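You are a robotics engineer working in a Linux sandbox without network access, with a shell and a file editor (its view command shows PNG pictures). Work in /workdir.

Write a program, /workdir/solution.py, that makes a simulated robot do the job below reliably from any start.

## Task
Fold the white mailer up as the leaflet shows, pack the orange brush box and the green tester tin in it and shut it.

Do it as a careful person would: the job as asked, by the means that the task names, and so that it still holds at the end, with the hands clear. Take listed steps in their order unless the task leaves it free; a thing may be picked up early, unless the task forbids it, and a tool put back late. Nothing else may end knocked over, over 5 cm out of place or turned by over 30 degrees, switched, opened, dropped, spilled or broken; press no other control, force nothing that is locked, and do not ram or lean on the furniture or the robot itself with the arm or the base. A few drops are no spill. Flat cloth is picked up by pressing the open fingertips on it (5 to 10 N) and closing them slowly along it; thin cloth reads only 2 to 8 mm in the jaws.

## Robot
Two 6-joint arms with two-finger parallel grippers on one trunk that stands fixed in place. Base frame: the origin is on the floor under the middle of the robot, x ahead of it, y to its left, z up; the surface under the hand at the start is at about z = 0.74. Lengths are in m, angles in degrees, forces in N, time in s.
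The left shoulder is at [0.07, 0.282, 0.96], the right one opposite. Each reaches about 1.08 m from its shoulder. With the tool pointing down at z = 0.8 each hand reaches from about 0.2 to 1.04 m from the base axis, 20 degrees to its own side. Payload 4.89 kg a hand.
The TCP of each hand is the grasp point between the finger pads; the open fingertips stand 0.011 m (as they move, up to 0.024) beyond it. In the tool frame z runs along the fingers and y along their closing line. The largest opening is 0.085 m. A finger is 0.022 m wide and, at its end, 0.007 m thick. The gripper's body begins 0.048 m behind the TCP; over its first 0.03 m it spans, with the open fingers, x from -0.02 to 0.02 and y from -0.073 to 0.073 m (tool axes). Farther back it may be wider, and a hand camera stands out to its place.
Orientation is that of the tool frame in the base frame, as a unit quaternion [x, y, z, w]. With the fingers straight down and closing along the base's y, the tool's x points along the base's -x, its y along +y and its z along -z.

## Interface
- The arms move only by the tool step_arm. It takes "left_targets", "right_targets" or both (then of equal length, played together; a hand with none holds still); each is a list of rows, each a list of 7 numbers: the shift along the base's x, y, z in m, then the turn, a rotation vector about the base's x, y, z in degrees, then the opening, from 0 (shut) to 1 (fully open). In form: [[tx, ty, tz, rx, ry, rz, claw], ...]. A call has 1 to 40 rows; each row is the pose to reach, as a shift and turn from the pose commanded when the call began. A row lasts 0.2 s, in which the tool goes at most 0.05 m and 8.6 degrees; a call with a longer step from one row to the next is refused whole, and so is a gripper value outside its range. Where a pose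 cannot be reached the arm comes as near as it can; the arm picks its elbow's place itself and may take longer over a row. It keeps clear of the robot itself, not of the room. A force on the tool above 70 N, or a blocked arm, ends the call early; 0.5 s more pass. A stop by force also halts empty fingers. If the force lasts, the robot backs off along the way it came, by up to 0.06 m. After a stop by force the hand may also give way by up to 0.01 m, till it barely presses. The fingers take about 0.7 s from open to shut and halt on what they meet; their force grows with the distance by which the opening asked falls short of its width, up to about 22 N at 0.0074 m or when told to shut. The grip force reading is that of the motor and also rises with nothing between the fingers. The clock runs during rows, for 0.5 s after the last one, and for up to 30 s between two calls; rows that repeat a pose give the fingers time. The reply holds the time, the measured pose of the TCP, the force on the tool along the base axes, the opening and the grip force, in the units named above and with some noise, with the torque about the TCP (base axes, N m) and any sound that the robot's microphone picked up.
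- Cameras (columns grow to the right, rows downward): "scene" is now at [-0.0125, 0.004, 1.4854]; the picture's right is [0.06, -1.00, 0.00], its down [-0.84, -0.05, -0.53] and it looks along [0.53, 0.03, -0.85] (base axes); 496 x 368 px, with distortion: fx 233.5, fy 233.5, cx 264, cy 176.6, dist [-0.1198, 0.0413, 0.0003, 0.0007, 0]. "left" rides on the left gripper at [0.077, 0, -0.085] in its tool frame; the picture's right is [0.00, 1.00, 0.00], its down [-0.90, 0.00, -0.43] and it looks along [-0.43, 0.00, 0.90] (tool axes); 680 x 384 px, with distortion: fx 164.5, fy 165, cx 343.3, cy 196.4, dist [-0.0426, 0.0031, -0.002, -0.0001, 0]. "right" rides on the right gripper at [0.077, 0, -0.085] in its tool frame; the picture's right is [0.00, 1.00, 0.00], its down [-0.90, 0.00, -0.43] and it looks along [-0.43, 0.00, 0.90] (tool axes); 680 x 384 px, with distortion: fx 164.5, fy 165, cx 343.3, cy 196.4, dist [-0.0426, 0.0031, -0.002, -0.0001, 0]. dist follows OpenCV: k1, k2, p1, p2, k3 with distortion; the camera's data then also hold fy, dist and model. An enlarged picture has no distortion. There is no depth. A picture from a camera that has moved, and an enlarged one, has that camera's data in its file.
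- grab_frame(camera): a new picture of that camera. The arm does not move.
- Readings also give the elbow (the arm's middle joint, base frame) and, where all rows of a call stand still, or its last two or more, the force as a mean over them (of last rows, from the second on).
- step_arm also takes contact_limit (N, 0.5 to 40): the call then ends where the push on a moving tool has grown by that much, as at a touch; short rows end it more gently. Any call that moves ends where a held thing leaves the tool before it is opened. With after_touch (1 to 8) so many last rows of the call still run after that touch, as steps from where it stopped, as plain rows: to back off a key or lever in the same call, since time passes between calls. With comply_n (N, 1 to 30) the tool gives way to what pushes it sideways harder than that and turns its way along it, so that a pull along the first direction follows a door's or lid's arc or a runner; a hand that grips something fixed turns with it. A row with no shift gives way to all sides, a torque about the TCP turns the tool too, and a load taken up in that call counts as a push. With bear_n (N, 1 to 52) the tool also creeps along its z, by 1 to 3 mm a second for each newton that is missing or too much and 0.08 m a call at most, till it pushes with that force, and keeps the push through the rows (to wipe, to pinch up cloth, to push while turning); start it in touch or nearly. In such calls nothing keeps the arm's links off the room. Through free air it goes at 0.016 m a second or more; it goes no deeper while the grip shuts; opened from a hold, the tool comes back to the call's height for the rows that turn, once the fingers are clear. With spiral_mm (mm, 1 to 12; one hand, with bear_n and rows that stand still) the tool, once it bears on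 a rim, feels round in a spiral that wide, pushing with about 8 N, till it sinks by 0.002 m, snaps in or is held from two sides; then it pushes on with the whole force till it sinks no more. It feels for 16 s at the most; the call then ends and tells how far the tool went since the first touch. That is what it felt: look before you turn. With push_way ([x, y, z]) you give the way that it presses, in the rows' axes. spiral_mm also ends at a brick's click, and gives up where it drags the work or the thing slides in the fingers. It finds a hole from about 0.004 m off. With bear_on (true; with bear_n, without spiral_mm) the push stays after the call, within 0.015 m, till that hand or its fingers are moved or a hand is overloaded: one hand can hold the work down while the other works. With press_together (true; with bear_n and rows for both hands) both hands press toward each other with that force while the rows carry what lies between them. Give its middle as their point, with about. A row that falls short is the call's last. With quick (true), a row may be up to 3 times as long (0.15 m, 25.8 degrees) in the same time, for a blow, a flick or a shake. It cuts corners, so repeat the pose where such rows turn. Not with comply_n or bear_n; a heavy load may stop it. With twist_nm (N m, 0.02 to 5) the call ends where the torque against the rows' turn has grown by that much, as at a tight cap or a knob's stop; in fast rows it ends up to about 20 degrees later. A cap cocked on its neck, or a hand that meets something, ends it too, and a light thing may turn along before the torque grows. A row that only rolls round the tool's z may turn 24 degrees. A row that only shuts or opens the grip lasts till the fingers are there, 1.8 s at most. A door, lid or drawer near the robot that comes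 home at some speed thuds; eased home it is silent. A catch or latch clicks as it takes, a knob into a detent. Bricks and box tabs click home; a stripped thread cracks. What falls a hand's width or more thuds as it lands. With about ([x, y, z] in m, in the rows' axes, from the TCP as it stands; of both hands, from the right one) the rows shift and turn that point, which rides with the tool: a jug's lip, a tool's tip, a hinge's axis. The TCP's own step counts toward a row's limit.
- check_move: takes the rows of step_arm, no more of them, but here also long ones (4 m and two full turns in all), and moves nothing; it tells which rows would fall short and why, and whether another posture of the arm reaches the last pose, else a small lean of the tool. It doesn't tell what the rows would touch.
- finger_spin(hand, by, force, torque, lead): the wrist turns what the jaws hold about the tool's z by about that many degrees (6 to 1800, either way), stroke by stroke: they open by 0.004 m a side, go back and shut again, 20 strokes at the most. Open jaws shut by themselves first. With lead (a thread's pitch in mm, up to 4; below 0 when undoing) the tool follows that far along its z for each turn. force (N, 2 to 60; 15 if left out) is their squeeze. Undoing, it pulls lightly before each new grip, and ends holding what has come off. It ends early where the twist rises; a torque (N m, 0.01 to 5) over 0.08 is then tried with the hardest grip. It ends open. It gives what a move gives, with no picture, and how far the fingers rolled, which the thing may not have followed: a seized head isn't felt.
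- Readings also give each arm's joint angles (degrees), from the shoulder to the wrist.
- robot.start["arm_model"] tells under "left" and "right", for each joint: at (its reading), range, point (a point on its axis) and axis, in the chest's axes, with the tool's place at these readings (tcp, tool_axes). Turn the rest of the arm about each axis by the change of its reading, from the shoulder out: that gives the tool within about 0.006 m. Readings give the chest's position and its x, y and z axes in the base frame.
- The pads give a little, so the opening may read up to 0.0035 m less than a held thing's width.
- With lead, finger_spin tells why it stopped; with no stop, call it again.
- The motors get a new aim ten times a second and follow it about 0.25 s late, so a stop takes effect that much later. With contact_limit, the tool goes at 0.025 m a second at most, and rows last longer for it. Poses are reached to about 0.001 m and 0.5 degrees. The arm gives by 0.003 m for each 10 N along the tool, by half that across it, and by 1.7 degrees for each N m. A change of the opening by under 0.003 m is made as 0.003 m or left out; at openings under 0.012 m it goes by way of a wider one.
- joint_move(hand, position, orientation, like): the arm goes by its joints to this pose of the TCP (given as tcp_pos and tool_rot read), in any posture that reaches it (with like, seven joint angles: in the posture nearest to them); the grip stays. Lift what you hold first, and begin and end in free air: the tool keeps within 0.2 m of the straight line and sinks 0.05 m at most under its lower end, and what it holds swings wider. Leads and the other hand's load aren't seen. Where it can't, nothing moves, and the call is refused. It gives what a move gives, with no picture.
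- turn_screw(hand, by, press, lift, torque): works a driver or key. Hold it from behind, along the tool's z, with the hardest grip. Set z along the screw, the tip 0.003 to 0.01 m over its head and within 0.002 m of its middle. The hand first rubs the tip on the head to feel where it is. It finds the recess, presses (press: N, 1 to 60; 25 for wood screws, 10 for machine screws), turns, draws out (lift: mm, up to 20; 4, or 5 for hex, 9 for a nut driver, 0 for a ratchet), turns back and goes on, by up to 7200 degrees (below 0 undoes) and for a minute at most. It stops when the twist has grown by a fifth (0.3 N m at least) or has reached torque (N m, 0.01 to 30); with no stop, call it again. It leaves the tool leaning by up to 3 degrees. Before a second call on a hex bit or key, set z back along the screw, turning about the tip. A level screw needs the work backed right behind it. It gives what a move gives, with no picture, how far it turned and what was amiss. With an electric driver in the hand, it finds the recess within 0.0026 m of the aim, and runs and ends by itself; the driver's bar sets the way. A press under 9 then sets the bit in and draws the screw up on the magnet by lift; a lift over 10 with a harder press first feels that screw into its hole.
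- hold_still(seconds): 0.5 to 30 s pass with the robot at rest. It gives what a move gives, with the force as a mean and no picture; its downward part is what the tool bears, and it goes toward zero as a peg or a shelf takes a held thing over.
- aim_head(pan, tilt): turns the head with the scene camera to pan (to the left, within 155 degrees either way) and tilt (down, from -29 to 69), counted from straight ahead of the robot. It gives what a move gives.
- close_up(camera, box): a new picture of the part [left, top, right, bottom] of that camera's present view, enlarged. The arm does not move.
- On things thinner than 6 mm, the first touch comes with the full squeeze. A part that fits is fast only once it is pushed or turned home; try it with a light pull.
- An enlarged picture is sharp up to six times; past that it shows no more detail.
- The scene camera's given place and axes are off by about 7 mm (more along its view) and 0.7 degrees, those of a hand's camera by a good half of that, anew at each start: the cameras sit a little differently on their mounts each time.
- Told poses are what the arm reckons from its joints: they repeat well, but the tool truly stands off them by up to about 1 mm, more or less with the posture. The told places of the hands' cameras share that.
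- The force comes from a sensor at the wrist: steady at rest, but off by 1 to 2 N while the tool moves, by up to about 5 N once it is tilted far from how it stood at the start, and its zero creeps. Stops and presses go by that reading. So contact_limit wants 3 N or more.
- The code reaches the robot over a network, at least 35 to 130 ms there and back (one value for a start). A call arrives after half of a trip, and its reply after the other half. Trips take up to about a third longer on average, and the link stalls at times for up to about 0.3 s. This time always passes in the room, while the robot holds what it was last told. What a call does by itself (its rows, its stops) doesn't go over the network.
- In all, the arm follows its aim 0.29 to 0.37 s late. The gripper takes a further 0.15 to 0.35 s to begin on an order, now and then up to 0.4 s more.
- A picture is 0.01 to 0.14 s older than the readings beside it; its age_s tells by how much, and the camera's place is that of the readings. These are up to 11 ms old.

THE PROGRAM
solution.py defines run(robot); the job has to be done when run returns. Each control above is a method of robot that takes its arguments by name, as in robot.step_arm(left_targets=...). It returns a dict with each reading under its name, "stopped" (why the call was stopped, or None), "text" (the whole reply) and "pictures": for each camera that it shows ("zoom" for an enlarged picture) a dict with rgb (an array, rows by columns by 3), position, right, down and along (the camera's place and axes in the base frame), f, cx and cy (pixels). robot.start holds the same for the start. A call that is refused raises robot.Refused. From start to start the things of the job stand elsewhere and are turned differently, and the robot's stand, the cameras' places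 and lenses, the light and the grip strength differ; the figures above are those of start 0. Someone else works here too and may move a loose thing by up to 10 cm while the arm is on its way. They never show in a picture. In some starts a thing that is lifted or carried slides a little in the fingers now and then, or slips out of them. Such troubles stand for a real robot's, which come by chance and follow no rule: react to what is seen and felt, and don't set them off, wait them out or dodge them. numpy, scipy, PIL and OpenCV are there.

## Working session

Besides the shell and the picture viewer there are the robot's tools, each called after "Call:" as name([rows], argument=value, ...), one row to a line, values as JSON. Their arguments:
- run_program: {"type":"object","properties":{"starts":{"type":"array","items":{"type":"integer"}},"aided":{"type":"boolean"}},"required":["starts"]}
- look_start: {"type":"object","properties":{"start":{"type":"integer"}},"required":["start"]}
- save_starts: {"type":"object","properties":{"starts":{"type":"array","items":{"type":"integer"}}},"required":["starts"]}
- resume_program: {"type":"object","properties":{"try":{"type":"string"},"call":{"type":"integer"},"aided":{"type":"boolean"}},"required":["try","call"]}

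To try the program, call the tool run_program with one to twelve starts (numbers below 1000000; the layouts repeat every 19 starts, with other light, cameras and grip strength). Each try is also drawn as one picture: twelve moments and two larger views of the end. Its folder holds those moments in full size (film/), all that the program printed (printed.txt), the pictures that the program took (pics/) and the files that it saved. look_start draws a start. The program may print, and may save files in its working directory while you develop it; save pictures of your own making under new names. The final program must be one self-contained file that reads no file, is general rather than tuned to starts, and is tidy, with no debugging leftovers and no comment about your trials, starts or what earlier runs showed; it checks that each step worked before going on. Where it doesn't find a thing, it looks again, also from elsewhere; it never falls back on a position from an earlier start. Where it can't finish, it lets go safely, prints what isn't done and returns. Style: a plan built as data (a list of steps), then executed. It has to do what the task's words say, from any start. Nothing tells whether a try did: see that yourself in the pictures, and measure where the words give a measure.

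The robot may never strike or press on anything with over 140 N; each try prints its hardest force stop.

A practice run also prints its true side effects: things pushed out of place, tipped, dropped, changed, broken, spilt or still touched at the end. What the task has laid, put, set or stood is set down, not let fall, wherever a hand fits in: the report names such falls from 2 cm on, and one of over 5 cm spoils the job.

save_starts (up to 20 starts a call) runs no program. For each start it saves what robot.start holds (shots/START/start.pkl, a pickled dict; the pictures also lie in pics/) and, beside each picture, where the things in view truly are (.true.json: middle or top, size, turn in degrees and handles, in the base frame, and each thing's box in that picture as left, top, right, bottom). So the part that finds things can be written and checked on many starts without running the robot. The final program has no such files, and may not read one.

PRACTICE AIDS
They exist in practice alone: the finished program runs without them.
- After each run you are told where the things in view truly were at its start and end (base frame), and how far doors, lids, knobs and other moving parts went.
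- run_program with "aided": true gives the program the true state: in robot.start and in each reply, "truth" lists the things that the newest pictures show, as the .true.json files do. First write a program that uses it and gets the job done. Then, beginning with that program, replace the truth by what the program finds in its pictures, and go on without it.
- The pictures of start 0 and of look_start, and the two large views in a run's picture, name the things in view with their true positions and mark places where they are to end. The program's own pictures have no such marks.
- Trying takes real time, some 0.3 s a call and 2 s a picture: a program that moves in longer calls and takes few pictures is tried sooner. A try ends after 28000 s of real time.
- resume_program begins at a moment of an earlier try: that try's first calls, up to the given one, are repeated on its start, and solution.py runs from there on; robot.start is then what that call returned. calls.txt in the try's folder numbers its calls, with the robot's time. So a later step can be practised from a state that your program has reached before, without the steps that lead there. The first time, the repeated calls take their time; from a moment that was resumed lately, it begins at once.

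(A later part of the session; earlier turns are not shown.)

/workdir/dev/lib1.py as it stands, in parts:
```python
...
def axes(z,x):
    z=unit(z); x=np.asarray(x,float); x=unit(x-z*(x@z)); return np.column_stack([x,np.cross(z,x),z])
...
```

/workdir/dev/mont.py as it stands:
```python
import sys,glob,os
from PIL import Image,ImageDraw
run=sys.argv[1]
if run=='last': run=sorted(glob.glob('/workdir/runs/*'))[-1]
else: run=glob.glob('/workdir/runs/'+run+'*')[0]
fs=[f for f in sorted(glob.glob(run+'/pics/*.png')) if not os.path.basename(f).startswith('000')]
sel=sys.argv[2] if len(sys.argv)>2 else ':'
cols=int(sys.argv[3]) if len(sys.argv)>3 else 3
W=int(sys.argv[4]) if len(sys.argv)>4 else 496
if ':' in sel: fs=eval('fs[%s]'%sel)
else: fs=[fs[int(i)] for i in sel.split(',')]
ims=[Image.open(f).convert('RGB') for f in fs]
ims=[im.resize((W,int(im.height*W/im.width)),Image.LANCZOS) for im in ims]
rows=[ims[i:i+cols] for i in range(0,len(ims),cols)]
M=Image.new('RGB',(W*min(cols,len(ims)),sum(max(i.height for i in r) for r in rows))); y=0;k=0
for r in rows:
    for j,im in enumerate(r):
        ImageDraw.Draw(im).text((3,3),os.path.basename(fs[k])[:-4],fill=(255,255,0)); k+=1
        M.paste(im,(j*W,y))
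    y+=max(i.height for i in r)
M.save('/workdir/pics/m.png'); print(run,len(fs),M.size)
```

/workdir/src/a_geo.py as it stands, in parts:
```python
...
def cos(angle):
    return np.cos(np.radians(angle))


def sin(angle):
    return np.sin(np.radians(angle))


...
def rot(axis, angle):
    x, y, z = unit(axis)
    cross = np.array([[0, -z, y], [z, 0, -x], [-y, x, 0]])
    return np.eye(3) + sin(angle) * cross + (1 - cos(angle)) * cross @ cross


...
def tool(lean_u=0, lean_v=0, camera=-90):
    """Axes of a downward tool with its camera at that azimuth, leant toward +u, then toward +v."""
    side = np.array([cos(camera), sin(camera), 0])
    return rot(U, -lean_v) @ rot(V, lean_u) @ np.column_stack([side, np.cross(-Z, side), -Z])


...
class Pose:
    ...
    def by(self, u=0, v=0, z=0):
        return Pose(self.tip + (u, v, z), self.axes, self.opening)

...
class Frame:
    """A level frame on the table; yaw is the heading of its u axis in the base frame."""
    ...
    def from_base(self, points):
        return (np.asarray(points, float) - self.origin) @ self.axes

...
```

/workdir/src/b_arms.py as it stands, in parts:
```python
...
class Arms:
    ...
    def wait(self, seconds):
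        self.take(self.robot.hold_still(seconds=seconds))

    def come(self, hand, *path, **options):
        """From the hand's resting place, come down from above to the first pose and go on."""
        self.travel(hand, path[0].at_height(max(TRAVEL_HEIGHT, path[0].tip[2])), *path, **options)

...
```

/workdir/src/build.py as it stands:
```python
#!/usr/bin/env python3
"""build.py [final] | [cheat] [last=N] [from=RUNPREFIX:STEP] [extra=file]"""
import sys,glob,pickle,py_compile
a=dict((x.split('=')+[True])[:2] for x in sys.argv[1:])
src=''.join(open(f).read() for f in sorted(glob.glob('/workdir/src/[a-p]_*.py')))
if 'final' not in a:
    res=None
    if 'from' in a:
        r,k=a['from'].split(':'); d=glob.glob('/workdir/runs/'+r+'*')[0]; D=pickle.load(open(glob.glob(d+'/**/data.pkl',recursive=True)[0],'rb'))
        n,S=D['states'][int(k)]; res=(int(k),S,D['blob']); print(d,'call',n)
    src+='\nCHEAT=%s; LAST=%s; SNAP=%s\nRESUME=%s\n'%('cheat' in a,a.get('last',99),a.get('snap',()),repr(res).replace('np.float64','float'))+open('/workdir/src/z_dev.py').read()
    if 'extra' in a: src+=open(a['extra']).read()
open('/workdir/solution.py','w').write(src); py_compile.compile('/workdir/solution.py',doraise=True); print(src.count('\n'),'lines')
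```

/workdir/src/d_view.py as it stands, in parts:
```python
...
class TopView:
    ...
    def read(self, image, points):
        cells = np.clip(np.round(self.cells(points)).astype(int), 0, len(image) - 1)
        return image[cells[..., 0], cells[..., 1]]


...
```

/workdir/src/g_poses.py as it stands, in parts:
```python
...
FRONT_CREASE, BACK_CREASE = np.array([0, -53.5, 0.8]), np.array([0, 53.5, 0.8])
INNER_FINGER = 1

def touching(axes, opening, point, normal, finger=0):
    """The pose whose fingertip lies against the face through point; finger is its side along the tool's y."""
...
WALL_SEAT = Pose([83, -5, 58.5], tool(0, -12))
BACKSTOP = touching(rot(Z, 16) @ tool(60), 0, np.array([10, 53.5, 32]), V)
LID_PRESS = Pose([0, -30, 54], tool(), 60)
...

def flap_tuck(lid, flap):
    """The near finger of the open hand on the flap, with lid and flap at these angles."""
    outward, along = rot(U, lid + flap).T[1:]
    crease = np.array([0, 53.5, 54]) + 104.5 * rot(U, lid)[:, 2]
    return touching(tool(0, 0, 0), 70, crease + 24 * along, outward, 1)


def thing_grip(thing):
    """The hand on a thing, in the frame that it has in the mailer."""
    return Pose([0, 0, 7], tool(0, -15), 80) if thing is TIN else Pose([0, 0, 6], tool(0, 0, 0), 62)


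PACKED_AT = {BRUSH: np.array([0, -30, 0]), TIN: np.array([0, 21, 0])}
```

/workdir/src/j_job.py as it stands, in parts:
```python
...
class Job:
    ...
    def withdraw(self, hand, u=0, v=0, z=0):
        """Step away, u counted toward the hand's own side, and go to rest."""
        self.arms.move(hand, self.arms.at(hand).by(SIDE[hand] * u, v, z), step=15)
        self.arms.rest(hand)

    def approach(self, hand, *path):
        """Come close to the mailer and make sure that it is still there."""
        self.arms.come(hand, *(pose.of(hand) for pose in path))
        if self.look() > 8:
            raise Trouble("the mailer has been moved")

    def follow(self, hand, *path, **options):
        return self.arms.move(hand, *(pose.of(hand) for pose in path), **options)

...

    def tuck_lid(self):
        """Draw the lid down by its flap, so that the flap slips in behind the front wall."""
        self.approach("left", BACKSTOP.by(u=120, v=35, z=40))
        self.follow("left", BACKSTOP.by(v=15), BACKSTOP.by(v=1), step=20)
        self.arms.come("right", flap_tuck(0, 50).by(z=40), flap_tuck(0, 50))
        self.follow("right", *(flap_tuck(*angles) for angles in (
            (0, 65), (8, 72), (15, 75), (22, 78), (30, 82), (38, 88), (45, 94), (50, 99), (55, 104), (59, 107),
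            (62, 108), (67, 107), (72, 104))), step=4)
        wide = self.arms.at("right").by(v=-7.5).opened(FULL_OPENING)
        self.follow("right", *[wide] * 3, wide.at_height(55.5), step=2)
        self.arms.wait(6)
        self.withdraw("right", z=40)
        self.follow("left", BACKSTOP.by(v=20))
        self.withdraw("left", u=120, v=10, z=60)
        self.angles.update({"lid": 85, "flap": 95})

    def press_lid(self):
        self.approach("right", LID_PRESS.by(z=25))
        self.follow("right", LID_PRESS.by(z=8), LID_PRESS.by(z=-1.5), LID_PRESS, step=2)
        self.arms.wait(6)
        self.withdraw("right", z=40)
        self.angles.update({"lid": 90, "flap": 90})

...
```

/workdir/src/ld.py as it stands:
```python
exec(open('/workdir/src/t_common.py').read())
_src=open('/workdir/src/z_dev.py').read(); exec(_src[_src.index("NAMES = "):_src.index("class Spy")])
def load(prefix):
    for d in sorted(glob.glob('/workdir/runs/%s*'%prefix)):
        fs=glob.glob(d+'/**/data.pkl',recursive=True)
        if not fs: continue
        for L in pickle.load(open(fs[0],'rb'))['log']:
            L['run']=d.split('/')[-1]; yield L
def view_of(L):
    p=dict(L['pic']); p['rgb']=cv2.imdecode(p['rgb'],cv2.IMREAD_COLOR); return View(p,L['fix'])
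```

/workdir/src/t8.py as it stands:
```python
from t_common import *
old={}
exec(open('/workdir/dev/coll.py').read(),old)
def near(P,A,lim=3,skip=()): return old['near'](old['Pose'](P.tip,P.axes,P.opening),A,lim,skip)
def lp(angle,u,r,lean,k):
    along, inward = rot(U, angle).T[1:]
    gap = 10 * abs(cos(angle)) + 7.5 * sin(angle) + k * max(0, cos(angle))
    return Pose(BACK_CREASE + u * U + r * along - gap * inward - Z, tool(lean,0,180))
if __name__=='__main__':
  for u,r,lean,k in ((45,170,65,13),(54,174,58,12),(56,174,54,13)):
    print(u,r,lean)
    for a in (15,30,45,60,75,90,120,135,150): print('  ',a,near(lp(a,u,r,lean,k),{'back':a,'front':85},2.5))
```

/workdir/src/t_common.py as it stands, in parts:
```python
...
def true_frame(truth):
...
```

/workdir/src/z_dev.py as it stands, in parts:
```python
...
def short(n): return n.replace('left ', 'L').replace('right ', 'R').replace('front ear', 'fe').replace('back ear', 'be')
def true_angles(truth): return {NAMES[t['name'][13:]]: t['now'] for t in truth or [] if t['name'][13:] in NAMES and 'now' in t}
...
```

```bash
cd /workdir/dev; cat st4.py | cut -c1-240; echo ------; cat st5.py | cut -c1-240
```

```text
def pick(g,h,name,cams,w,tv,z):
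    t=g.truth[name]; c=g.B.T@(np.array(t['centre'])*1000-g.o); a=t['yaw']-math.degrees(math.atan2(g.B[1,0],g.B[0,0])) if 'brush' in name else 0
    a=(a+90)%180-90
    R=rot([0,0,1],a)@tool(0,tv,cams); P=Pose([c[0],c[1],z],R,w)
    clear(g,h,130); g.go(**{h:[Pose([SIDE[h]*240,-40,130],g.at(h).R,w),P.by([0,0,130-z]),P.by([0,0,30])]}); g.go(**{h:P},step=8)
    return P
def pack(g):
    h='right'; P=pick(g,h,'orange brush box',0,60,0,6)
    g.go(**{h:[P.by(w=28)]*5}); g.state('grip','r'); g.cmd[h]=(*g.cmd[h][:2],28)
    z=g.meas(h).p[2]; print('z',z,g.at(h).p)
    P=g.at(h); Q=Pose([0,-11,P.p[2]+1.6],tool(0,0,0),28)
    g.go(**{h:[P.by([0,0,90]),Q.by([230,-40,90]),Q.by([0,-40,90]),Q.by([0,0,70]),Q.by([0,0,14])]},step=20); g.snap((0,0,30),130,'above')
    g.go(**{h:Q.by([0,0,-2])},step=2,contact_limit=3); g.state('set','r'); g.snap((0,0,30),130,'set')
    P=g.at(h).by([0,0,0.5],w=40); g.go(**{h:[P]*4}); g.state('open','r')
    g.go(**{h:[P.by([0,0,60]),P.by([0,-30,90])]},step=10); g.snap((0,0,30),130,'left')
    R=tool(0,-20,-90); P=Pose([0,28,9],R,50)
    g.go(**{h:[Pose([0,-40,100],R,50),P.by([0,-10,60]),P]},step=15); g.snap((0,0,30),130,'behind')
    g.go(**{h:P.by([0,-27,0])},step=3); g.state('push','r'); g.snap((0,0,30),130,'pushed')
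    g.go(**{h:[P.by([0,-20,0]),P.by([0,-40,100]),P.by([220,-60,130])]})
    h='left'; P=pick(g,h,'green tester tin',-90,80,-15,8)
    g.go(**{h:[P.by(w=48)]*5}); g.state('grip','l')
    P=g.at(h); Q=Pose([0,21,P.p[2]+1.6],P.R,48)
    g.go(**{h:[P.by([0,0,90]),Q.by([-230,-50,90]),Q.by([0,-50,90]),Q.by([0,0,60]),Q.by([0,0,8])]},step=20); g.snap((0,0,30),130,'above')
    g.go(**{h:Q.by([0,0,-2])},step=2,contact_limit=3); g.state('set','l')
    P=g.at(h).by([0,0,0.5],w=66); g.go(**{h:[P]*4})
    g.go(**{h:[P.by([0,-5,50]),P.by([0,-40,100]),P.by([-220,-60,130])]},step=20); g.snap((0,0,30),130,'packed')
------
def wing_pose(th):
    t=math.radians(th); e=np.array([math.cos(t),-math.sin(t),0]); n=np.array([math.sin(t),math.cos(t),0])
    return touch(rot([0,0,1],np.interp(th,[0,60,150,175],[12,0,-35,-45]))@tool(np.interp(th,[120,175],[50,57]),0,-90),0,np.array([77.5,54,90])+30*e,n)
def flap_pose(b,u=25):
    t=math.radians(b); e=np.array([0,-math.sin(t),math.cos(t)]); n=np.array([0,e[2],-e[1]])
    return touch(tool(40,np.interp(b,[0,60],[15,0]),-90),0,np.array([u,53.5,158.5])+34*e,n)
def lid_grip2(h,a=90,w=0):
    return mir(Pose([55,53.5,112],tool(45,0,0),w).turned([1,0,0],a-90,[0,53.5,0.8]),SIDE[h])
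def fold_flap(g,h,top=105):
    k=SIDE[h]; M=lambda P:mir(P,k); P=M(flap_pose(-25))
    g.go(**{h:[Pose([k*200,-20,230],P.R),P.by([k*60,0,45]),P]},step=20)
    g.go(**{h:[M(flap_pose(b)) for b in [*range(0,top,15),top]]},step=5); g.state('flap')
    g.r.hold_still(seconds=6); g.snap((0,30,120),150,'over')
    g.go(**{h:[M(flap_pose(b)) for b in range(90,29,-15)]+[M(flap_pose(30)).by([k*130,0,20])]},step=10); g.snap((0,30,120),150,'rest')
def fold_wing(g,h,top=155):
    k=SIDE[h]; M=lambda P:mir(P,k); P=M(wing_pose(-25))
    g.go(**{h:[Pose([k*200,0,150],P.R),P.by([k*70,0,30]),P]},step=20)
    g.go(**{h:[M(wing_pose(b)) for b in [*range(0,top,15),top]]},step=5); g.state('wing')
    g.r.hold_still(seconds=6); g.snap((k*40,30,100),150,'over')
    g.go(**{h:[M(wing_pose(b)) for b in range(135,59,-15)]+[M(wing_pose(60)).by([k*100,0,40])]},step=10); g.snap((0,30,120),150,'rest')
def knee(psi,b,r):
    a=math.radians(psi); c=math.radians(psi+b)
    return np.array([0,53.5-104.5*math.sin(a)-r*math.sin(c),54+104.5*math.cos(a)+r*math.cos(c)]),np.array([0,math.cos(c),math.sin(c)])
def shut_pose(psi,b,r=24,w=70,tv=0):
    C,n=knee(psi,b,r); R=tool(0,tv,0)
    return Pose(C+n*0.8+np.array([0,w/2*math.cos(math.radians(tv)),-w/2*math.sin(math.radians(tv))]),R,w)
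def backstop(h): return mir(touch(rot([0,0,1],16)@tool(60,0,-90),0,[10,53.5,32],[0,1,0]),SIDE[h])
def shut_pose(psi,b,r=24,w=70,tv=0):
    C,n=knee(psi,b,r)
    return touch(tool(0,tv,0),w,C,n,1)
def shut(g):
    S=backstop('left'); h='right'
    g.go(left=[Pose([-200,60,150],S.R),S.by([-120,35,40]),S.by([0,15,0]),S.by([0,1,0])],step=20)
    P=shut_pose(0,50); g.go(right=[Pose([130,-60,230],P.R,70),P.by([0,0,50]),P],step=20)
    for A in (((0,65),(8,72),(15,75)),((22,78),(30,82)),((38,88),(45,94)),((50,99),(55,104)),((59,107),(62,108)),((67,107),),((72,104),)):
        g.go(right=[shut_pose(*a) for a in A],step=4); g.state(str(A[-1])); g.snap((0,0,70),130,'')
    P=g.at(h).by([0,-7.5,0],w=85)
    g.go(right=[P]*3); g.state('open'); g.snap((0,0,60),130,'')
    P=Pose([0,P.p[1],55.5],P.R,85); g.go(right=P,step=2); g.state('down'); g.snap((0,0,60),130,'')
    g.r.hold_still(seconds=6); leave(g,h,[0,0,40]); g.snap((0,0,60),130,'let go')
def hold_front(g,h):
    k=SIDE[h]; G=mir(Pose([25,-53.5,25],tool(15,0,0),24),k)
    g.go(**{h:[G.by([k*150,-30,80]),G.by([0,-10,70]),G.by([0,0,40]),G]},step=20); g.go(**{h:[G.by(w=0)]*5})
def free_front(g,h):
    g.go(**{h:[g.at(h).by(w=24)]*3}); leave(g,h,[0,0,45]); g.go(**{h:[g.at(h).by([0,-25,20]),g.at(h).by([SIDE[h]*170,-30,70])]})
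```

Call:
resume_program(try="054_start0", call=261, aided=true)

```text
start 0: the program ran to its end; ended at 890 s after 137 calls; force stops 0; side effects: none; picture: runs/055_start0/film.png
truly, at the start (base frame, m): white mailer middle [0.388, 0.047, 0.741], turned -97.0 degrees; orange brush box middle [0.485, -0.24, 0.748], turned -40.0 degrees; white mailer inside top [0.392, 0.047, 0.742], turned -97.0 degrees; green tester tin middle [0.537, 0.221, 0.748], turned 90.0 degrees; white mailer right lid wing middle [0.536, -0.07, 0.741], turned to 0.0 degrees (shut 90.0, open 0.0); white mailer right back ear middle [0.453, -0.069, 0.741], turned to 0.0 degrees (shut 90.0, open 0.0); white mailer left lid wing middle [0.561, 0.123, 0.741], turned to 0.0 degrees (shut 90.0, open 0.0); white mailer tuck flap middle [0.622, 0.017, 0.741], turned to -0.0 degrees (shut 90.0, open 0.0); white mailer lid middle [0.547, 0.027, 0.741], turned to -0.0 degrees (shut 90.0, open 0.0); white mailer right inner wall middle [0.366, -0.122, 0.741], turned to 0.0 degrees (shut 90.0, open 0.0); white mailer right wall top middle [0.37, -0.094, 0.741], turned to 0.0 degrees (shut 90.0, open 0.0); white mailer left back ear middle [0.48, 0.143, 0.741], turned to 0.0 degrees (shut 90.0, open 0.0); white mailer right outer wall middle [0.374, -0.065, 0.741], turned to -0.0 degrees (shut 90.0, open 0.0); grey outer cup middle [0.525, -0.435, 0.772], turned -90.0 degrees; mailer leaflet middle [0.818, 0.009, 0.873], turned -91.0 degrees; white mailer left inner wall middle [0.41, 0.217, 0.741], turned to 0.0 degrees (shut 90.0, open 0.0)
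truly, at the end (base frame, m): white mailer middle [0.546, 0.039, 0.741], turned -92.0 degrees; orange brush box middle [0.513, 0.039, 0.75], turned 88.0 degrees; white mailer inside top [0.55, 0.039, 0.742], turned -92.0 degrees; green tester tin middle [0.565, 0.035, 0.75], turned 118.0 degrees; white cup liner middle [0.435, -0.43, 0.769], turned -90.0 degrees; green strainer middle [0.345, -0.435, 0.751], turned -90.0 degrees; grey outer cup middle [0.525, -0.435, 0.772], turned -90.0 degrees; yellow cup lid middle [0.355, -0.51, 0.758], turned -90.0 degrees; needle spring middle [0.35, -0.585, 0.758], turned -90.0 degrees; white mailer left lid wing middle [0.547, 0.116, 0.811], turned to 91.8 degrees (shut 90.0, open 0.0); black cup collar middle [0.575, -0.53, 0.748], turned 90.0 degrees; white mailer left wall top middle [0.55, 0.123, 0.795], turned to 88.3 degrees (shut 90.0, open 0.0); white mailer left front ear middle [0.52, 0.124, 0.766], turned to 89.5 degrees (shut 90.0, open 0.0); white mailer left outer wall middle [0.55, 0.125, 0.768], turned to 89.5 degrees (shut 90.0, open 0.0); paint needle middle [0.35, -0.635, 0.775], turned -90.0 degrees; white mailer left inner wall middle [0.55, 0.12, 0.769], turned to 90.9 degrees (shut 90.0, open 0.0)
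truly, parts that move: white mailer right lid wing turns from 90 (shut) to 0 (open) degrees: 0 at the start, -0.2 to 154.9 on the way, 91.5 at the end; white mailer right back ear turns from 90 (shut) to 0 (open) degrees: 0 at the start, -4.3 to 142.6 on the way, 89.5 at the end; white mailer left lid wing turns from 90 (shut) to 0 (open) degrees: 0 at the start, -0.1 to 157 on the way, 91.8 at the end; white mailer tuck flap turns from 90 (shut) to 0 (open) degrees: -0 at the start, -0 to 102.9 on the way, 59.8 at the end; white mailer lid turns from 90 (shut) to 0 (open) degrees: -0 at the start, -4.9 to 85.6 on the way, 52.4 at the end; white mailer right inner wall turns from 90 (shut) to 0 (open) degrees: 0 at the start, 0 to 94.2 on the way, 90 at the end; white mailer right wall top turns from 90 (shut) to 0 (open) degrees: 0 at the start, -0.4 to 103.1 on the way, 89.2 at the end; white mailer left back ear turns from 90 (shut) to 0 (open) degrees: 0 at the start, -1.3 to 143.3 on the way, 89.5 at the end
  look2 [-1.3  0.5  0.1] Ltop 98/88 Rtop 103/89
8 #25 630s pack the orange brush bo ok Router 90 Rbe 90 Rinner 90 back 89 front 90 Linner 91 Louter 90 Lbe 90
  look26 [-0.8  0.6 -0. ] Ltop 98/88 Rtop 98/89
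9 #45 667s pack the green tester ti ok 
  look46 [-0.7  0.5  0. ] Ltop 97/88 Rtop 98/89
  look48 [-1.   0.7 -0.1] Ltop 98/88
10 #64 708s fold the flap ok flap 60
  look65 [-1.   0.7  0.1] Ltop 98/88 Rtop 97/89
  look67 [-0.6  0.5 -0.1] Rtop 94/89 Rinner 83/90 Ltop 99/88
11 #82 754s fold in the left wing ok Lwing 92 lid -5
  look83 [-0.5  0.8  0.4] Ltop 99/88 Rtop 96/89
  look85 [-0.9  0.9 -0. ] Rtop 99/89
12 #97 801s fold in the right wing ok lid -1
  look98 [-0.6  0.6  0.5] Ltop 99/88 Rtop 102/89
  look100 [-0.8  0.1  0.1] Ltop 100/88
13 #115 847s tuck the lid in ok Rwing 92 lid 52
  look116 [-1.1  0.1  0.4] Lwing 97/92 Ltop 98/88 Rtop 98/89
  look118 [-5.2  4.5 -0.1] flap 95/60 front 95/90 Rtop 96/89 Ltop 98/88
press the lid shut: the mailer has been moved
  look123 [-0.6  2.5  0.6] Rtop 102/89 Ltop 100/88
  look125 [-0.8  2.6  0. ] lid 67/77 Ltop 97/88 Rtop 98/89
press the lid shut: the mailer has been moved
  look130 [-0.8  2.  -0.1] Rtop 102/89 Ltop 93/88
  look132 [-1.7 -4.5  0.1] Ltop 102/88
press the lid shut: the mailer has been moved
14 #136 890s press the lid shut FAILED lid 72
  look137 [-1.1 -2.6  0.3] Ltop 96/88
END Lwing 92 Rwing 92 Ltop 88 Rtop 89 Lfe 90 Rfe 90 Router 90 Rbe 90 Rinner 90 back 91 lid 72 front 90 Linner 91 Louter 90 Lbe 90 flap 60 real 611
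```

```bash
cd /workdir; ls runs/055_start0/pics | grep png | tail -16 | tr '\n' ' '; python3 dev/mont.py last -16: 4 440
```

```text
388_zoom.png 395_zoom.png 397_zoom.png 411_zoom.png 413_zoom.png 415_zoom.png 420_zoom.png 422_zoom.png 427_zoom.png 430_zoom.png 432_zoom.png 438_zoom.png 440_zoom.png 445_zoom.png 447_zoom.png 452_zoom.png /workdir/runs/055_start0 16 (1760, 1308)
```

View /workdir/pics/m.png

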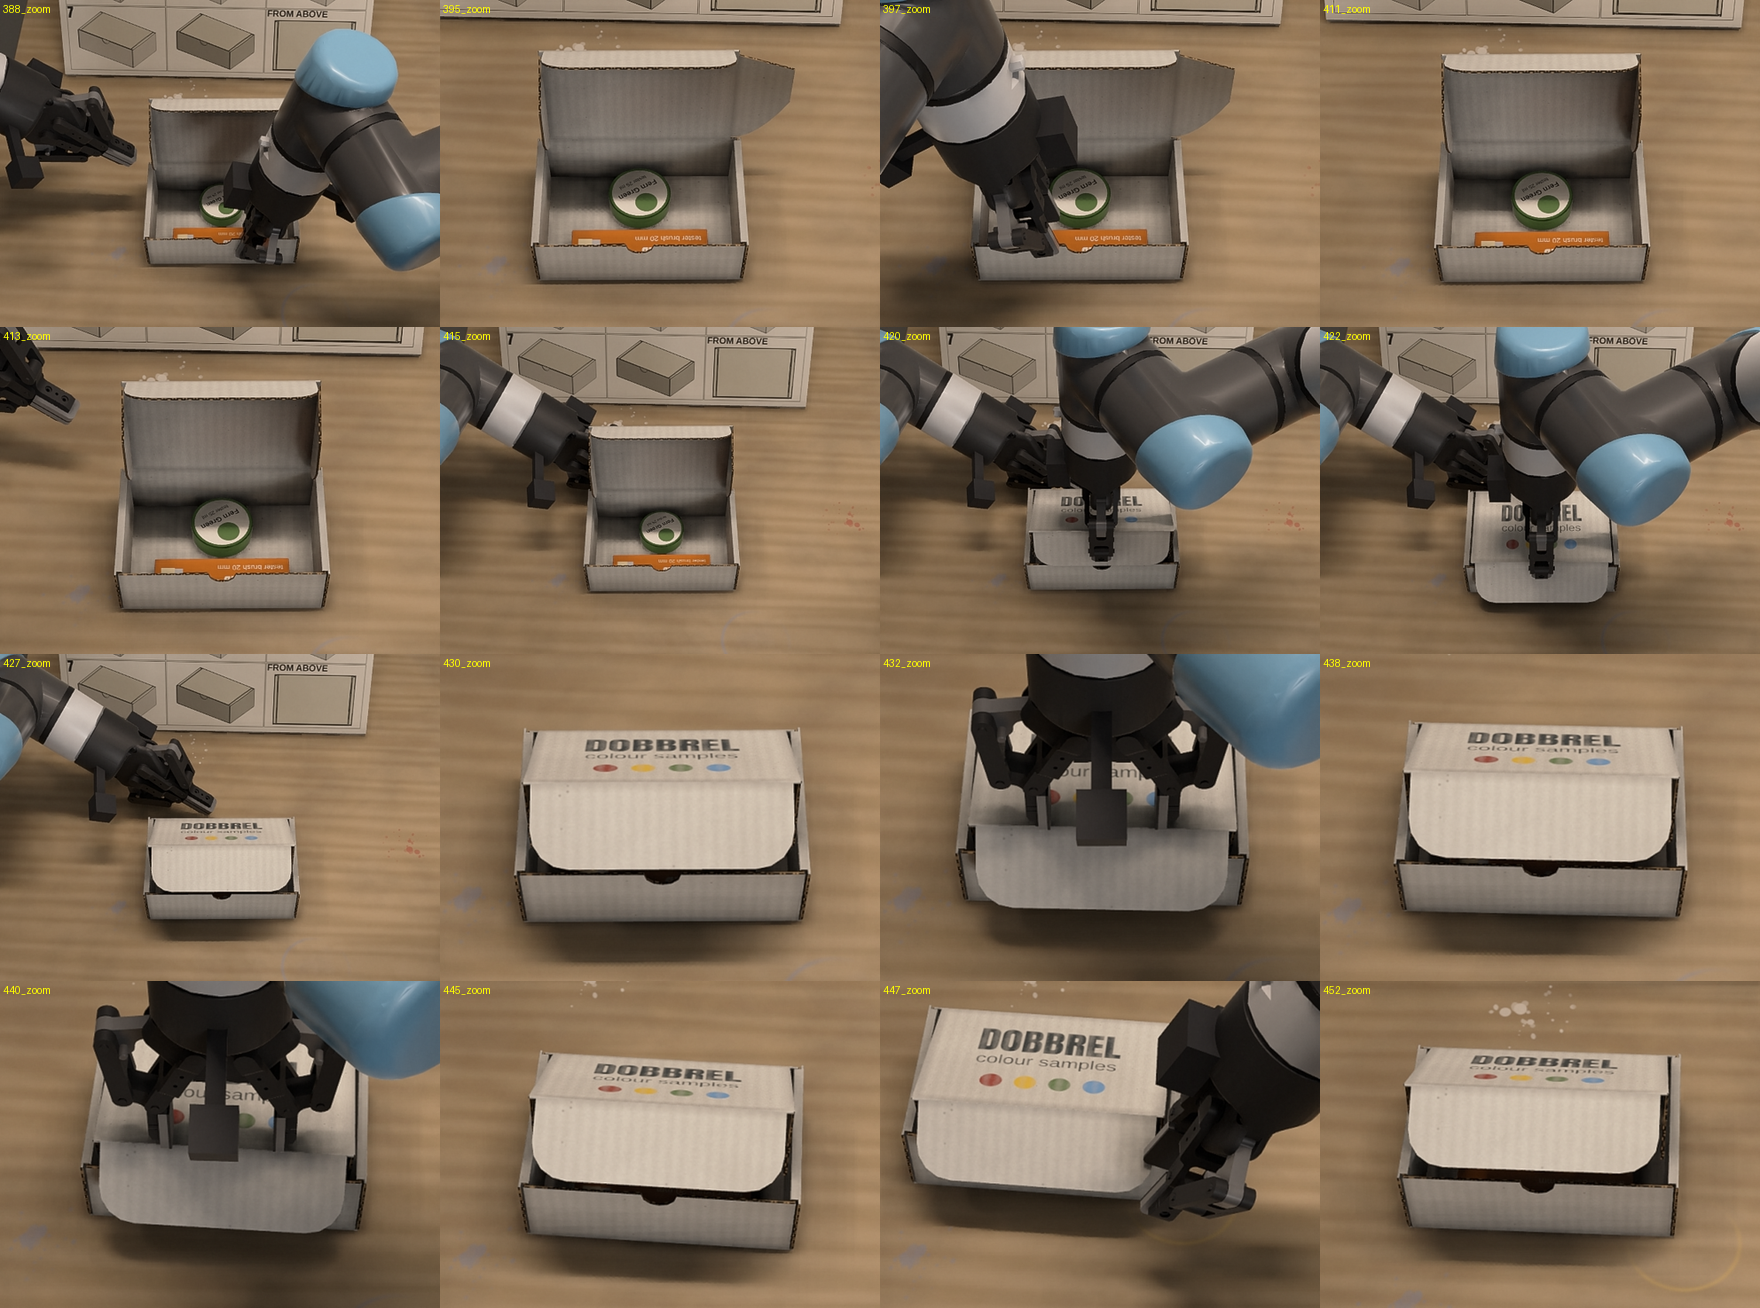

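```bash
cd /workdir/src; cat > t11.py <<'EOF'
from ld import *
import sys
Ls=list(load(sys.argv[1]))
for L in Ls[int(sys.argv[2]):int(sys.argv[3])]:
    F=Frame(*L['mailer']); T={t['name']:t for t in L['truth']}; an=true_angles(L['truth']); TF=true_frame(L['truth'])
    print(L['n'],L['who'][2],TF and (F.from_base(TF.origin).round(1)[:2],round(TF.yaw-F.yaw,1)),{short(n):x for n,x in an.items() if n in sys.argv[4].split(',')},[(n[13:18],F.from_base(np.array(T[n]['centre'])*1000).round()) for n in ('white mailer tuck flap','white mailer lid') if n in T],'L',F.from_base(L['hands']['left']['tip']).round(),'R',F.from_base(L['hands']['right']['tip']).round())
EOF
python3 t11.py 055 -14 -7 lid,flap,back,front; python3 -c "
from t_common import *
for a in ((0,50),(0, 65), (8, 72), (15, 75), (22, 78), (30, 82), (38, 88), (45, 94), (50, 99), (55, 104), (59, 107),(62, 108), (67, 107), (72, 104)):
    l,f=a; c=np.array([53.5-104.5*sin(l),54+104.5*cos(l)]); e=c+47*np.array([-sin(l+f),cos(l+f)])
    print(a,flap_tuck(*a).tip,c,e)
"; cd ..; grep -h "" runs/04[0-2]*/printed.txt | tail -40 | cut -c1-200
```

```text
85 spy_look (array([-0.2,  0.4]), 0.4) {'front': 89.4, 'lid': -1.4, 'flap': 59.6, 'back': 89.2} [('tuck ', array([  0.,  38., 172.])), ('lid', array([ -1.,  57., 107.]))] L [-25. -53.  69.] R [361. -79. 234.]
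98 spy_look (array([ 0.2, -0.4]), -0.4) {} [] L [-360.  -76.  235.] R [361. -81. 235.]
100 spy_look (array([-0.4,  0.3]), 0.4) {'lid': -1.4, 'back': 89.3, 'flap': 59.5, 'front': 89.9} [('tuck ', array([ -1.,  38., 172.])), ('lid', array([ -1.,  56., 107.]))] L [-129.  101.   72.] R [361. -78. 235.]
102 tuck_lid (array([0., 0.]), 0.0) {'back': 89.3, 'lid': -1.4, 'front': 89.9} [('lid', array([ -0.,  56., 107.]))] L [-10.  66.  31.] R [361. -81. 235.]
106 tuck_lid (array([0. , 1.8]), 0.2) {'lid': 61.8, 'flap': 101.0, 'back': 91.4, 'front': 90.2} [('tuck ', array([  0., -46.,  79.])), ('lid', array([ 0.,  7., 79.]))] L [-11.  66.  32.] R [ -0. -12.  70.]
108 tuck_lid (array([-0. , -1.7]), -0.0) {'lid': 84.4, 'back': 91.4, 'flap': 59.6, 'front': 90.1} [('tuck ', array([ -0., -67.,  43.])), ('lid', array([ 0., -2., 59.]))] L [-11.  66.  31.] R [  0. -21.  57.]
113 tuck_lid (array([ 0. , -1.7]), -0.1) {'back': 91.3, 'lid': 52.5} [('lid', array([ 0.,  9., 86.]))] L [-10.  85.  32.] R [361. -82. 235.]
(0, 50) [  0.    73.52 177.99] [ 53.5 158.5] [ 17.5  188.71]
(0, 65) [  0.    68.34 172.05] [ 53.5 158.5] [ 10.9  178.36]
(8, 72) [  0.    50.67 163.64] [ 38.96 157.48] [ -7.33 165.64]
(15, 75) [  0.    37.45 155.74] [ 26.45 154.94] [-20.55 154.94]
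(22, 78) [  0.    25.58 147.51] [ 14.35 150.89] [-31.93 142.73]
(30, 82) [  0.    13.7  136.25] [  1.25 144.5 ] [-42.33 126.89]
(38, 88) [  0.     4.28 122.89] [-10.84 136.35] [-48.86 108.72]
(45, 94) [  0.    -1.74 110.3 ] [-20.39 127.89] [-51.23  92.42]
(50, 99) [  0.    -4.6  101.01] [-26.55 121.17] [-50.76  80.88]
(55, 104) [ 0.   -6.45 91.82] [-32.1  113.94] [-48.94  70.06]
(59, 107) [ 0.   -7.66 84.73] [-36.07 107.82] [-47.44  62.22]
(62, 108) [ 0.   -8.72 79.56] [-38.77 103.06] [-46.93  56.77]
(67, 107) [  0.   -11.    71.05] [-42.69  94.83] [-47.61  48.09]
(72, 104) [  0.   -13.36  62.41] [-45.89  86.29] [-49.16  39.41]
[let go] BOX 1,-4,1 yaw -90 tilt 0; lid 33; tuck flap 66; back 90; Lback ear 90; Lwing 84; Rwing 88; front 90; Linner 83; Lwall top 97; Louter 90; Rwall top 95; Rinner 84
  wing L -50.0,41.0,90.0 w0 F-0.7,1.5,2.1 | R 24.8,-52.9,24.8 w2 F1.3,0.4,-0.3
[over] BOX 1,1,1 yaw -90 tilt 0; Lwing 154; front 90; Lwall top 95; Rfront ear 90; lid -5; Rwall top 95; Rinner 84; Router 90; Linner 84; Louter 90; tuck flap 58; back 88
[rest] BOX 0,0,1 yaw -90 tilt 0; front 90; Rfront ear 90; Rwall top 95; Rinner 84; Router 90; back 89; Rwing 88; Linner 84; Lwall top 95; Louter 90; Lwing 92
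  wing L -25.9,-52.7,25.4 w2 F-0.9,1.9,-0.1 | R 49.6,40.5,91.0 w0 F1.5,-3.0,-2.9
[over] BOX 0,1,1 yaw -90 tilt 0; Rwing 153; front 90; Rwall top 95; lid -5; Lwall top 95; Linner 84; Louter 90; Rinner 84; Router 90; Rfront ear 90; tuck flap 58; back 88
[rest] BOX 0,1,1 yaw -90 tilt 0; front 90; Lwall top 95; Linner 84; Louter 90; back 89; Lwing 92; Rfront ear 90; Rinner 84; Rwall top 95; Router 90; Rwing 91
  (15, 75) L -10.7,67.1,32.8 w0 F-3.8,2.6,-0.3 | R -0.0,37.1,156.2 w71 F0.3,0.5,0.5
[] BOX 0,1,1 yaw -90 tilt 0; tuck flap 76; back 91; lid 14; Linner 84; Lwall top 95; Lwing 92; Louter 90; Rwing 91; Lfront ear 90; front 90; Rinner 84; Rwall top 95
  (30, 82) L -10.7,67.1,32.8 w0 F-3.3,2.3,-0.1 | R -0.1,13.3,136.8 w71 F-0.1,-0.1,1.0
[] BOX 0,1,1 yaw -90 tilt 0; tuck flap 83; back 91; lid 27; Linner 84; Lwall top 95; Lwing 92; Louter 90; Rwing 91; Lfront ear 90; Rwall top 95; front 90; Rinner 84
  (45, 94) L -10.7,67.1,32.9 w0 F-3.9,2.5,0.3 | R -0.6,-2.0,110.7 w71 F0.4,-1.0,1.7
[] BOX 0,1,1 yaw -90 tilt 0; tuck flap 93; lid 42; back 91; Linner 84; Lwing 92; Lwall top 95; Rwing 91; Louter 90; Rwall top 95; front 90; Lfront ear 90; Rinner 84
  (55, 104) L -10.8,67.2,32.9 w0 F-3.4,3.3,0.1 | R -0.2,-7.0,92.4 w71 F0.6,-2.1,1.7
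[] BOX 0,3,1 yaw -90 tilt 0; lid 52; tuck flap 98; back 91; Lwing 92; Rwing 91; Linner 84; Lwall top 95; Louter 90; front 90; Rwall top 95; Rinner 84; Lfront ear 90
  (62, 108) L -10.8,67.3,32.9 w0 F-3.6,3.6,-0.1 | R -0.3,-9.7,80.3 w71 F0.1,-1.2,1.1
[] BOX 0,3,1 yaw -90 tilt 0; lid 59; tuck flap 101; back 91; front 90; Lwing 92; Rwing 91; Linner 84; Lwall top 95; Louter 90; Rwall top 95; Rinner 84; Lfront ear 90
  (67, 107) L -10.8,67.3,32.9 w0 F-3.9,3.6,-0.1 | R -0.2,-11.3,71.5 w71 F0.3,-1.6,1.0
[] BOX 0,3,1 yaw -90 tilt 0; lid 62; tuck flap 101; back 91; front 90; Lwing 92; Rwing 91; Linner 84; Lwall top 95; Louter 90; Rwall top 95; Rinner 84; Lfront ear 90
  (72, 104) L -10.7,67.0,32.9 w0 F-3.9,2.5,0.2 | R -0.3,-12.9,65.6 w71 F0.8,-1.5,4.8
[] BOX 0,0,1 yaw -90 tilt 0; lid 69; tuck flap 105; back 91; front 91; Lwing 92; Rwing 91; Lwall top 95; Rwall top 95; Linner 84; Louter 90; Rinner 84; Lfront ear 90
  open L -10.7,67.1,32.8 w0 F-3.8,2.6,0.2 | R -0.6,-21.2,62.6 w85 F0.3,0.1,-0.2
[] BOX 0,0,1 yaw -90 tilt 0; lid 79; tuck flap 99; back 91; front 90; Lwing 92; Rwing 91; Lwall top 95; Rwall top 95; Linner 84; Louter 90; Rinner 84; Lfront ear 90
  down L -10.7,67.0,32.9 w0 F-3.8,2.4,0.3 | R -0.8,-20.4,57.2 w85 F0.4,-0.0,3.6
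[] BOX 0,0,1 yaw -90 tilt 0; lid 84; back 91; tuck flap 95; front 90; Lwing 92; Rwing 91; Lwall top 95; Rwall top 95; Linner 84; Rinner 84; Louter 90; Lfront ear 90
[let go] BOX 0,0,1 yaw -90 tilt 0; back 91; lid 85; tuck flap 94; front 90; Lwing 92; Linner 84; Lwall top 95; Louter 90; Rwall top 95; Rwing 91; Rinner 84; Lfront ear 90
  58 R -0.0,-30.1,58.1 w60 F0.2,-0.4,0.3
[] BOX 0,0,1 yaw -90 tilt 0; lid 87; tuck flap 92; front 90; Rwing 91; Rwall top 95; Lwing 92; Lwall top 95; back 91; Rfront ear 90; Lfront ear 90; Rinner 84; Linner 84
  56 R 0.2,-30.0,56.3 w60 F0.6,-0.5,0.4
[] BOX 0,0,1 yaw -90 tilt 0; lid 89; tuck flap 91; front 90; Rwall top 95; Rwing 91; Lwing 92; Lwall top 95; back 91; Rfront ear 90; Lfront ear 90; Rinner 84; Linner 84
  55 R 0.2,-30.0,55.5 w60 F0.7,-0.5,0.6
[] BOX 0,0,1 yaw -90 tilt 0; lid 89; tuck flap 90; front 90; Rwall top 95; Rwing 91; Lwing 92; Lwall top 95; back 91; Rfront ear 90; Lfront ear 90; Rinner 84; Linner 84
  54 R 0.1,-29.9,54.9 w60 F0.6,-0.5,0.4
[] BOX 0,0,1 yaw -90 tilt 0; lid 90; tuck flap 90; front 90; Rwall top 95; Rwing 91; Lwall top 95; Lwing 92; back 91; Rfront ear 90; Lfront ear 90; Rinner 84; Linner 84
  53 R 0.1,-30.0,53.4 w60 F0.1,0.1,0.4
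[] BOX 0,0,1 yaw -90 tilt 0; lid 91; tuck flap 89; front 90; Rwall top 95; Rwing 91; Lwall top 95; Lwing 92; back 91; Rfront ear 90; Lfront ear 90; Rinner 84; Linner 84
  52 R -0.0,-30.3,52.8 w60 F0.3,-0.2,0.6
[] BOX 0,0,1 yaw -90 tilt 0; lid 91; tuck flap 88; front 90; Rwall top 95; Lwall top 95; Rwing 91; Lwing 92; back 91; Rfront ear 90; Lfront ear 90; Rinner 84; Linner 84
[let go] BOX 0,0,1 yaw -90 tilt 0; Lwall top 95; Louter 90; Lwing 92; Linner 84; Lfront ear 90; Rwall top 95; back 91; Router 90; Rfront ear 90; lid 91; Rwing 91; Rinner 84
[later] BOX 0,0,1 yaw -90 tilt 0; Lwall top 95; Louter 90; Lwing 92; Linner 84; Lfront ear 90; Rwall top 95; back 91; Router 90; Rfront ear 90; lid 91; Rwing 91; Rinner 84
```

```bash
cd /workdir/src; cat > t10.py <<'EOF'
from t8 import *
H=np.array([0,51.5,54])
def pose(lid,flap,r,w,lean):
    outward, along = rot(U, lid + flap).T[1:]
    crease = H + 104.5 * rot(U, lid)[:, 2]
    return touching(tool(0, lean, 0), w, crease + r * along, outward, 1)
for w,lean in ((44,-18),(40,-18),(48,-14)):
  print(w,lean)
  for l,f in ((0,50),(0,65),(15,76),(30,85),(38,91),(45,97),(50,102),(55,107),(60,110),(65,110),(70,108)):
    P=pose(l,f,33,w,lean); n,al=rot(U,l).T[1:]; far=P.tip-P.axes[:,1]*w/2; ne=P.tip+P.axes[:,1]*w/2
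    c=H+104.5*al; e=c+47*rot(U,l+f)[:,2]
    Q=touching(P.axes,w,far-n*((far-H)@n),n,-1)
    print(l,f,'near',ne[1:],'flaptip',e[1:],'far gap %.1f at %.0f'%((P.tip-Q.tip)@n,(far-H)@al))
EOF
python3 t10.py
```

```text
44 -18
0 50 near [ 31.2 185.6] flaptip [ 15.5 188.7] far gap 20.1 at 145
0 65 near [ 23.9 177.5] flaptip [  8.9 178.4] far gap 12.9 at 137
15 76 near [ -8.6 157.2] flaptip [-22.5 154.1] far gap 11.7 at 118
30 85 near [-31.  131.3] flaptip [-43.3 124.6] far gap 9.4 at 99
38 91 near [-39.  116.2] flaptip [-49.4 106.8] far gap 7.5 at 90
45 97 near [-43.3 102.4] flaptip [-51.3  90.9] far gap 5.6 at 81
50 102 near [-44.8  92.4] flaptip [-50.6  79.7] far gap 4.1 at 75
55 107 near [-45.1  82.8] flaptip [-48.6  69.2] far gap 2.5 at 69
60 110 near [-45.5  73.9] flaptip [-47.2  60. ] far gap 0.6 at 65
65 110 near [-46.9  65.4] flaptip [-47.3  51.3] far gap -2.1 at 62
70 108 near [-48.6  56.8] flaptip [-48.3  42.8] far gap -5.3 at 60
40 -18
0 50 near [ 31.2 185.6] flaptip [ 15.5 188.7] far gap 16.3 at 144
0 65 near [ 23.9 177.5] flaptip [  8.9 178.4] far gap 9.1 at 136
15 76 near [ -8.6 157.2] flaptip [-22.5 154.1] far gap 7.7 at 117
30 85 near [-31.  131.3] flaptip [-43.3 124.6] far gap 5.5 at 100
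38 91 near [-39.  116.2] flaptip [-49.4 106.8] far gap 3.8 at 91
45 97 near [-43.3 102.4] flaptip [-51.3  90.9] far gap 2.0 at 83
50 102 near [-44.8  92.4] flaptip [-50.6  79.7] far gap 0.7 at 77
55 107 near [-45.1  82.8] flaptip [-48.6  69.2] far gap -0.6 at 72
60 110 near [-45.5  73.9] flaptip [-47.2  60. ] far gap -2.4 at 67
65 110 near [-46.9  65.4] flaptip [-47.3  51.3] far gap -4.8 at 65
70 108 near [-48.6  56.8] flaptip [-48.3  42.8] far gap -7.8 at 64
48 -14
0 50 near [ 30.6 184.9] flaptip [ 15.5 188.7] far gap 24.4 at 143
0 65 near [ 23.8 177.2] flaptip [  8.9 178.4] far gap 17.6 at 135
15 76 near [ -8.6 156.7] flaptip [-22.5 154.1] far gap 15.7 at 114
30 85 near [-31.  131.3] flaptip [-43.3 124.6] far gap 12.5 at 95
38 91 near [-39.  116.2] flaptip [-49.4 106.8] far gap 10.0 at 85
45 97 near [-43.3 102.4] flaptip [-51.3  90.9] far gap 7.5 at 77
50 102 near [-44.8  92.4] flaptip [-50.6  79.7] far gap 5.6 at 70
55 107 near [-45.1  82.8] flaptip [-48.6  69.2] far gap 3.6 at 64
60 110 near [-45.5  73.9] flaptip [-47.2  60. ] far gap 1.3 at 59
65 110 near [-46.9  65.4] flaptip [-47.3  51.3] far gap -1.9 at 57
70 108 near [-48.6  56.8] flaptip [-48.3  42.8] far gap -5.6 at 55
```

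```bash
cd /workdir/src; python3 - <<'EOF'
s=open('g_poses.py').read()
a=s.index("def flap_tuck"); b=s.index("def thing_grip")
s=s[:a]+'''def flap_tuck(lid, flap):
    """The near finger on the flap, with lid and flap at these angles; late in the way, the far one lies on the lid."""
    outward, along = rot(U, lid + flap).T[1:]
    point = LID_CREASE + 104.5 * rot(U, lid)[:, 2] + 33 * along
    return touching(tool(0, min(-12, 48 - lid), 0), 49, point, outward, 1)


def lid_lower(lid, lean, opening):
    """The far finger on the lid at that angle, the near one clear of the flap."""
    outward, along = rot(U, lid).T[1:]
    return touching(tool(0, lean, 0), opening, LID_CREASE + 55 * along, outward, -1)


'''+s[b:]
s=s.replace("INNER_FINGER = 1","LID_CREASE = np.array([0, 51.5, 54])\nINNER_FINGER = 1")
s=s.replace("np.array([10, 53.5, 32]), V)","np.array([10, 52, 32]), V)")
open('g_poses.py','w').write(s)
s=open('j_job.py').read()
a=s.index("    def tuck_lid"); b=s.index("    def press_lid")
s=s[:a]+'''    def tuck_lid(self):
        """Draw the lid down by its flap, so that the flap slips in behind the front wall."""
        self.approach("left", BACKSTOP.by(u=120, v=35, z=40))
        self.follow("left", BACKSTOP.by(v=15), step=20)
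        self.follow("left", BACKSTOP, step=5)
        lid, flap = max(self.angles.get("lid", 0), 0), self.angles["flap"]
        start = flap_tuck(lid, flap - 12)
        self.arms.come("right", start.by(z=40), start)
        self.follow("right", *(flap_tuck(max(lid - 2, np.interp(angle, [65, 76, 85, 97, 107, 110], [0, 15, 30, 45, 55, 60])), angle)
                               for angle in (*range(65, 110, 4), 110)), step=4)
        self.follow("right", flap_tuck(64, 110), flap_tuck(68, 110), step=3)
        self.follow("right", lid_lower(69, -10, 58), lid_lower(71, 0, 68), step=2, turn=2)
        self.follow("right", *(lid_lower(angle, 0, 68) for angle in (75, 80, 85, 89)), step=2)
        self.arms.wait(6)
        self.withdraw("right", z=40)
        self.follow("left", BACKSTOP.by(v=20))
        self.withdraw("left", u=120, v=10, z=60)
        self.angles.update({"lid": 87, "flap": 93})

'''+s[b:]
open('j_job.py','w').write(s)
EOF
cat > t10.py <<'EOF'
from t8 import *
for l,f in ((0,50),(0,65),(15,76),(30,85),(45,97),(55,107),(60,110),(64,110),(68,110)):
    P=flap_tuck(l,f); print(l,f,P.tip,near(P.by(v=.7),{'back':91.4,'front':90,'lid':l-1.4,'flap':f},4))
for a in ((68,-20,49),(69,-10,58),(71,0,68),(80,0,68),(89,0,68)):
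    P=lid_lower(*a); print(a,P.tip,near(P.by(v=.7),{'back':91.4,'front':90,'lid':a[0]-1.4,'flap':104},4))
EOF
python3 t10.py; ./build.py cheat from=055_start0:13 'snap=(13,14)'
```

```text
0 50 [  0.   54.3 189.7] 
0 65 [  0.   47.7 182.1] 
15 76 [  0.   15.4 161.6] 
30 85 [  0.   -7.  136.4] 
45 97 [  0.  -19.4 107.5] link+/tuck -0.6
55 107 [  0.  -21.1  87.9] link+/tuck -0.7 tip-/lid 2.6
60 110 [  0.  -21.6  79. ] pad+/tuck 2.9 link+/tuck -0.8 tip-/lid 0.0
64 110 [  0.  -23.1  73.8] pad+/tuck 2.9 link+/tuck -0.8 tip-/lid 0.0
68 110 [  0.  -24.3  68.6] tip+/front 3.5 pad+/tuck 3.0 link+/tuck -0.8 tip-/lid -0.0
(68, -20, 49) [  0.  -22.2  67. ] tip+/front 3.0 pad+/tuck 3.7 link+/tuck -0.7 tip-/lid -0.7
(69, -10, 58) [  0.  -28.1  69.4] pad+/tuck -0.7 link+/tuck -0.8 tip-/lid -0.7
(71, 0, 68) [  0.  -34.2  72.7] pad+/tuck -0.8 tip-/lid -0.7
(80, 0, 68) [  0.  -36.5  64.3] tip+/tuck 3.1 pad+/tuck -0.8 tip-/lid -0.8
(89, 0, 68) [  0.  -37.5  55.8] tip+/tuck -0.6 tip-/lid -0.8
/workdir/runs/055_start0 call 97
1643 lines
```

```bash
cd /workdir/src; sed -i "s/'flap':/'tuck':/g" t10.py; python3 t10.py; grep -n "tuck the lid\|^1[23] " ../runs/055_start0/printed.txt; sed -n '355,362p' ../runs/055_start0/calls.txt
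```

```text
0 50 [  0.   54.3 189.7] tip+/tuck -0.6 pad+/tuck -0.6
0 65 [  0.   47.7 182.1] tip+/tuck -0.7 pad+/tuck 1.6
15 76 [  0.   15.4 161.6] tip+/tuck -0.8
30 85 [  0.   -7.  136.4] tip+/tuck -0.7
45 97 [  0.  -19.4 107.5] tip+/tuck -0.5
55 107 [  0.  -21.1  87.9] tip+/tuck -0.3 pad+/tuck 3.7 tip-/lid 2.6
60 110 [  0.  -21.6  79. ] tip+/tuck -0.2 pad+/tuck 2.8 tip-/lid 0.0
64 110 [  0.  -23.1  73.8] tip+/tuck -0.1 pad+/tuck 2.9 tip-/lid 0.0
68 110 [  0.  -24.3  68.6] tip+/front 3.5 tip+/tuck -0.0 pad+/tuck 3.0 tip-/lid -0.0
(68, -20, 49) [  0.  -22.2  67. ] tip+/front 3.0 tip+/tuck -0.8 pad+/tuck -0.4 tip-/lid -0.7
(69, -10, 58) [  0.  -28.1  69.4] tip-/lid -0.7
(71, 0, 68) [  0.  -34.2  72.7] tip-/lid -0.7
(80, 0, 68) [  0.  -36.5  64.3] tip-/lid -0.8
(89, 0, 68) [  0.  -37.5  55.8] tip-/lid -0.8
13:12 #97 801s fold in the right wing ok lid -1
16:13 #115 847s tuck the lid in ok Rwing 92 lid 52
355 793.3 s step_arm
356 795.3 s step_arm
357 797.4 s step_arm
358 801.2 s step_arm
359 801.3 s close_up
360 805.8 s step_arm
361 805.9 s close_up
362 808.8 s step_arm
```

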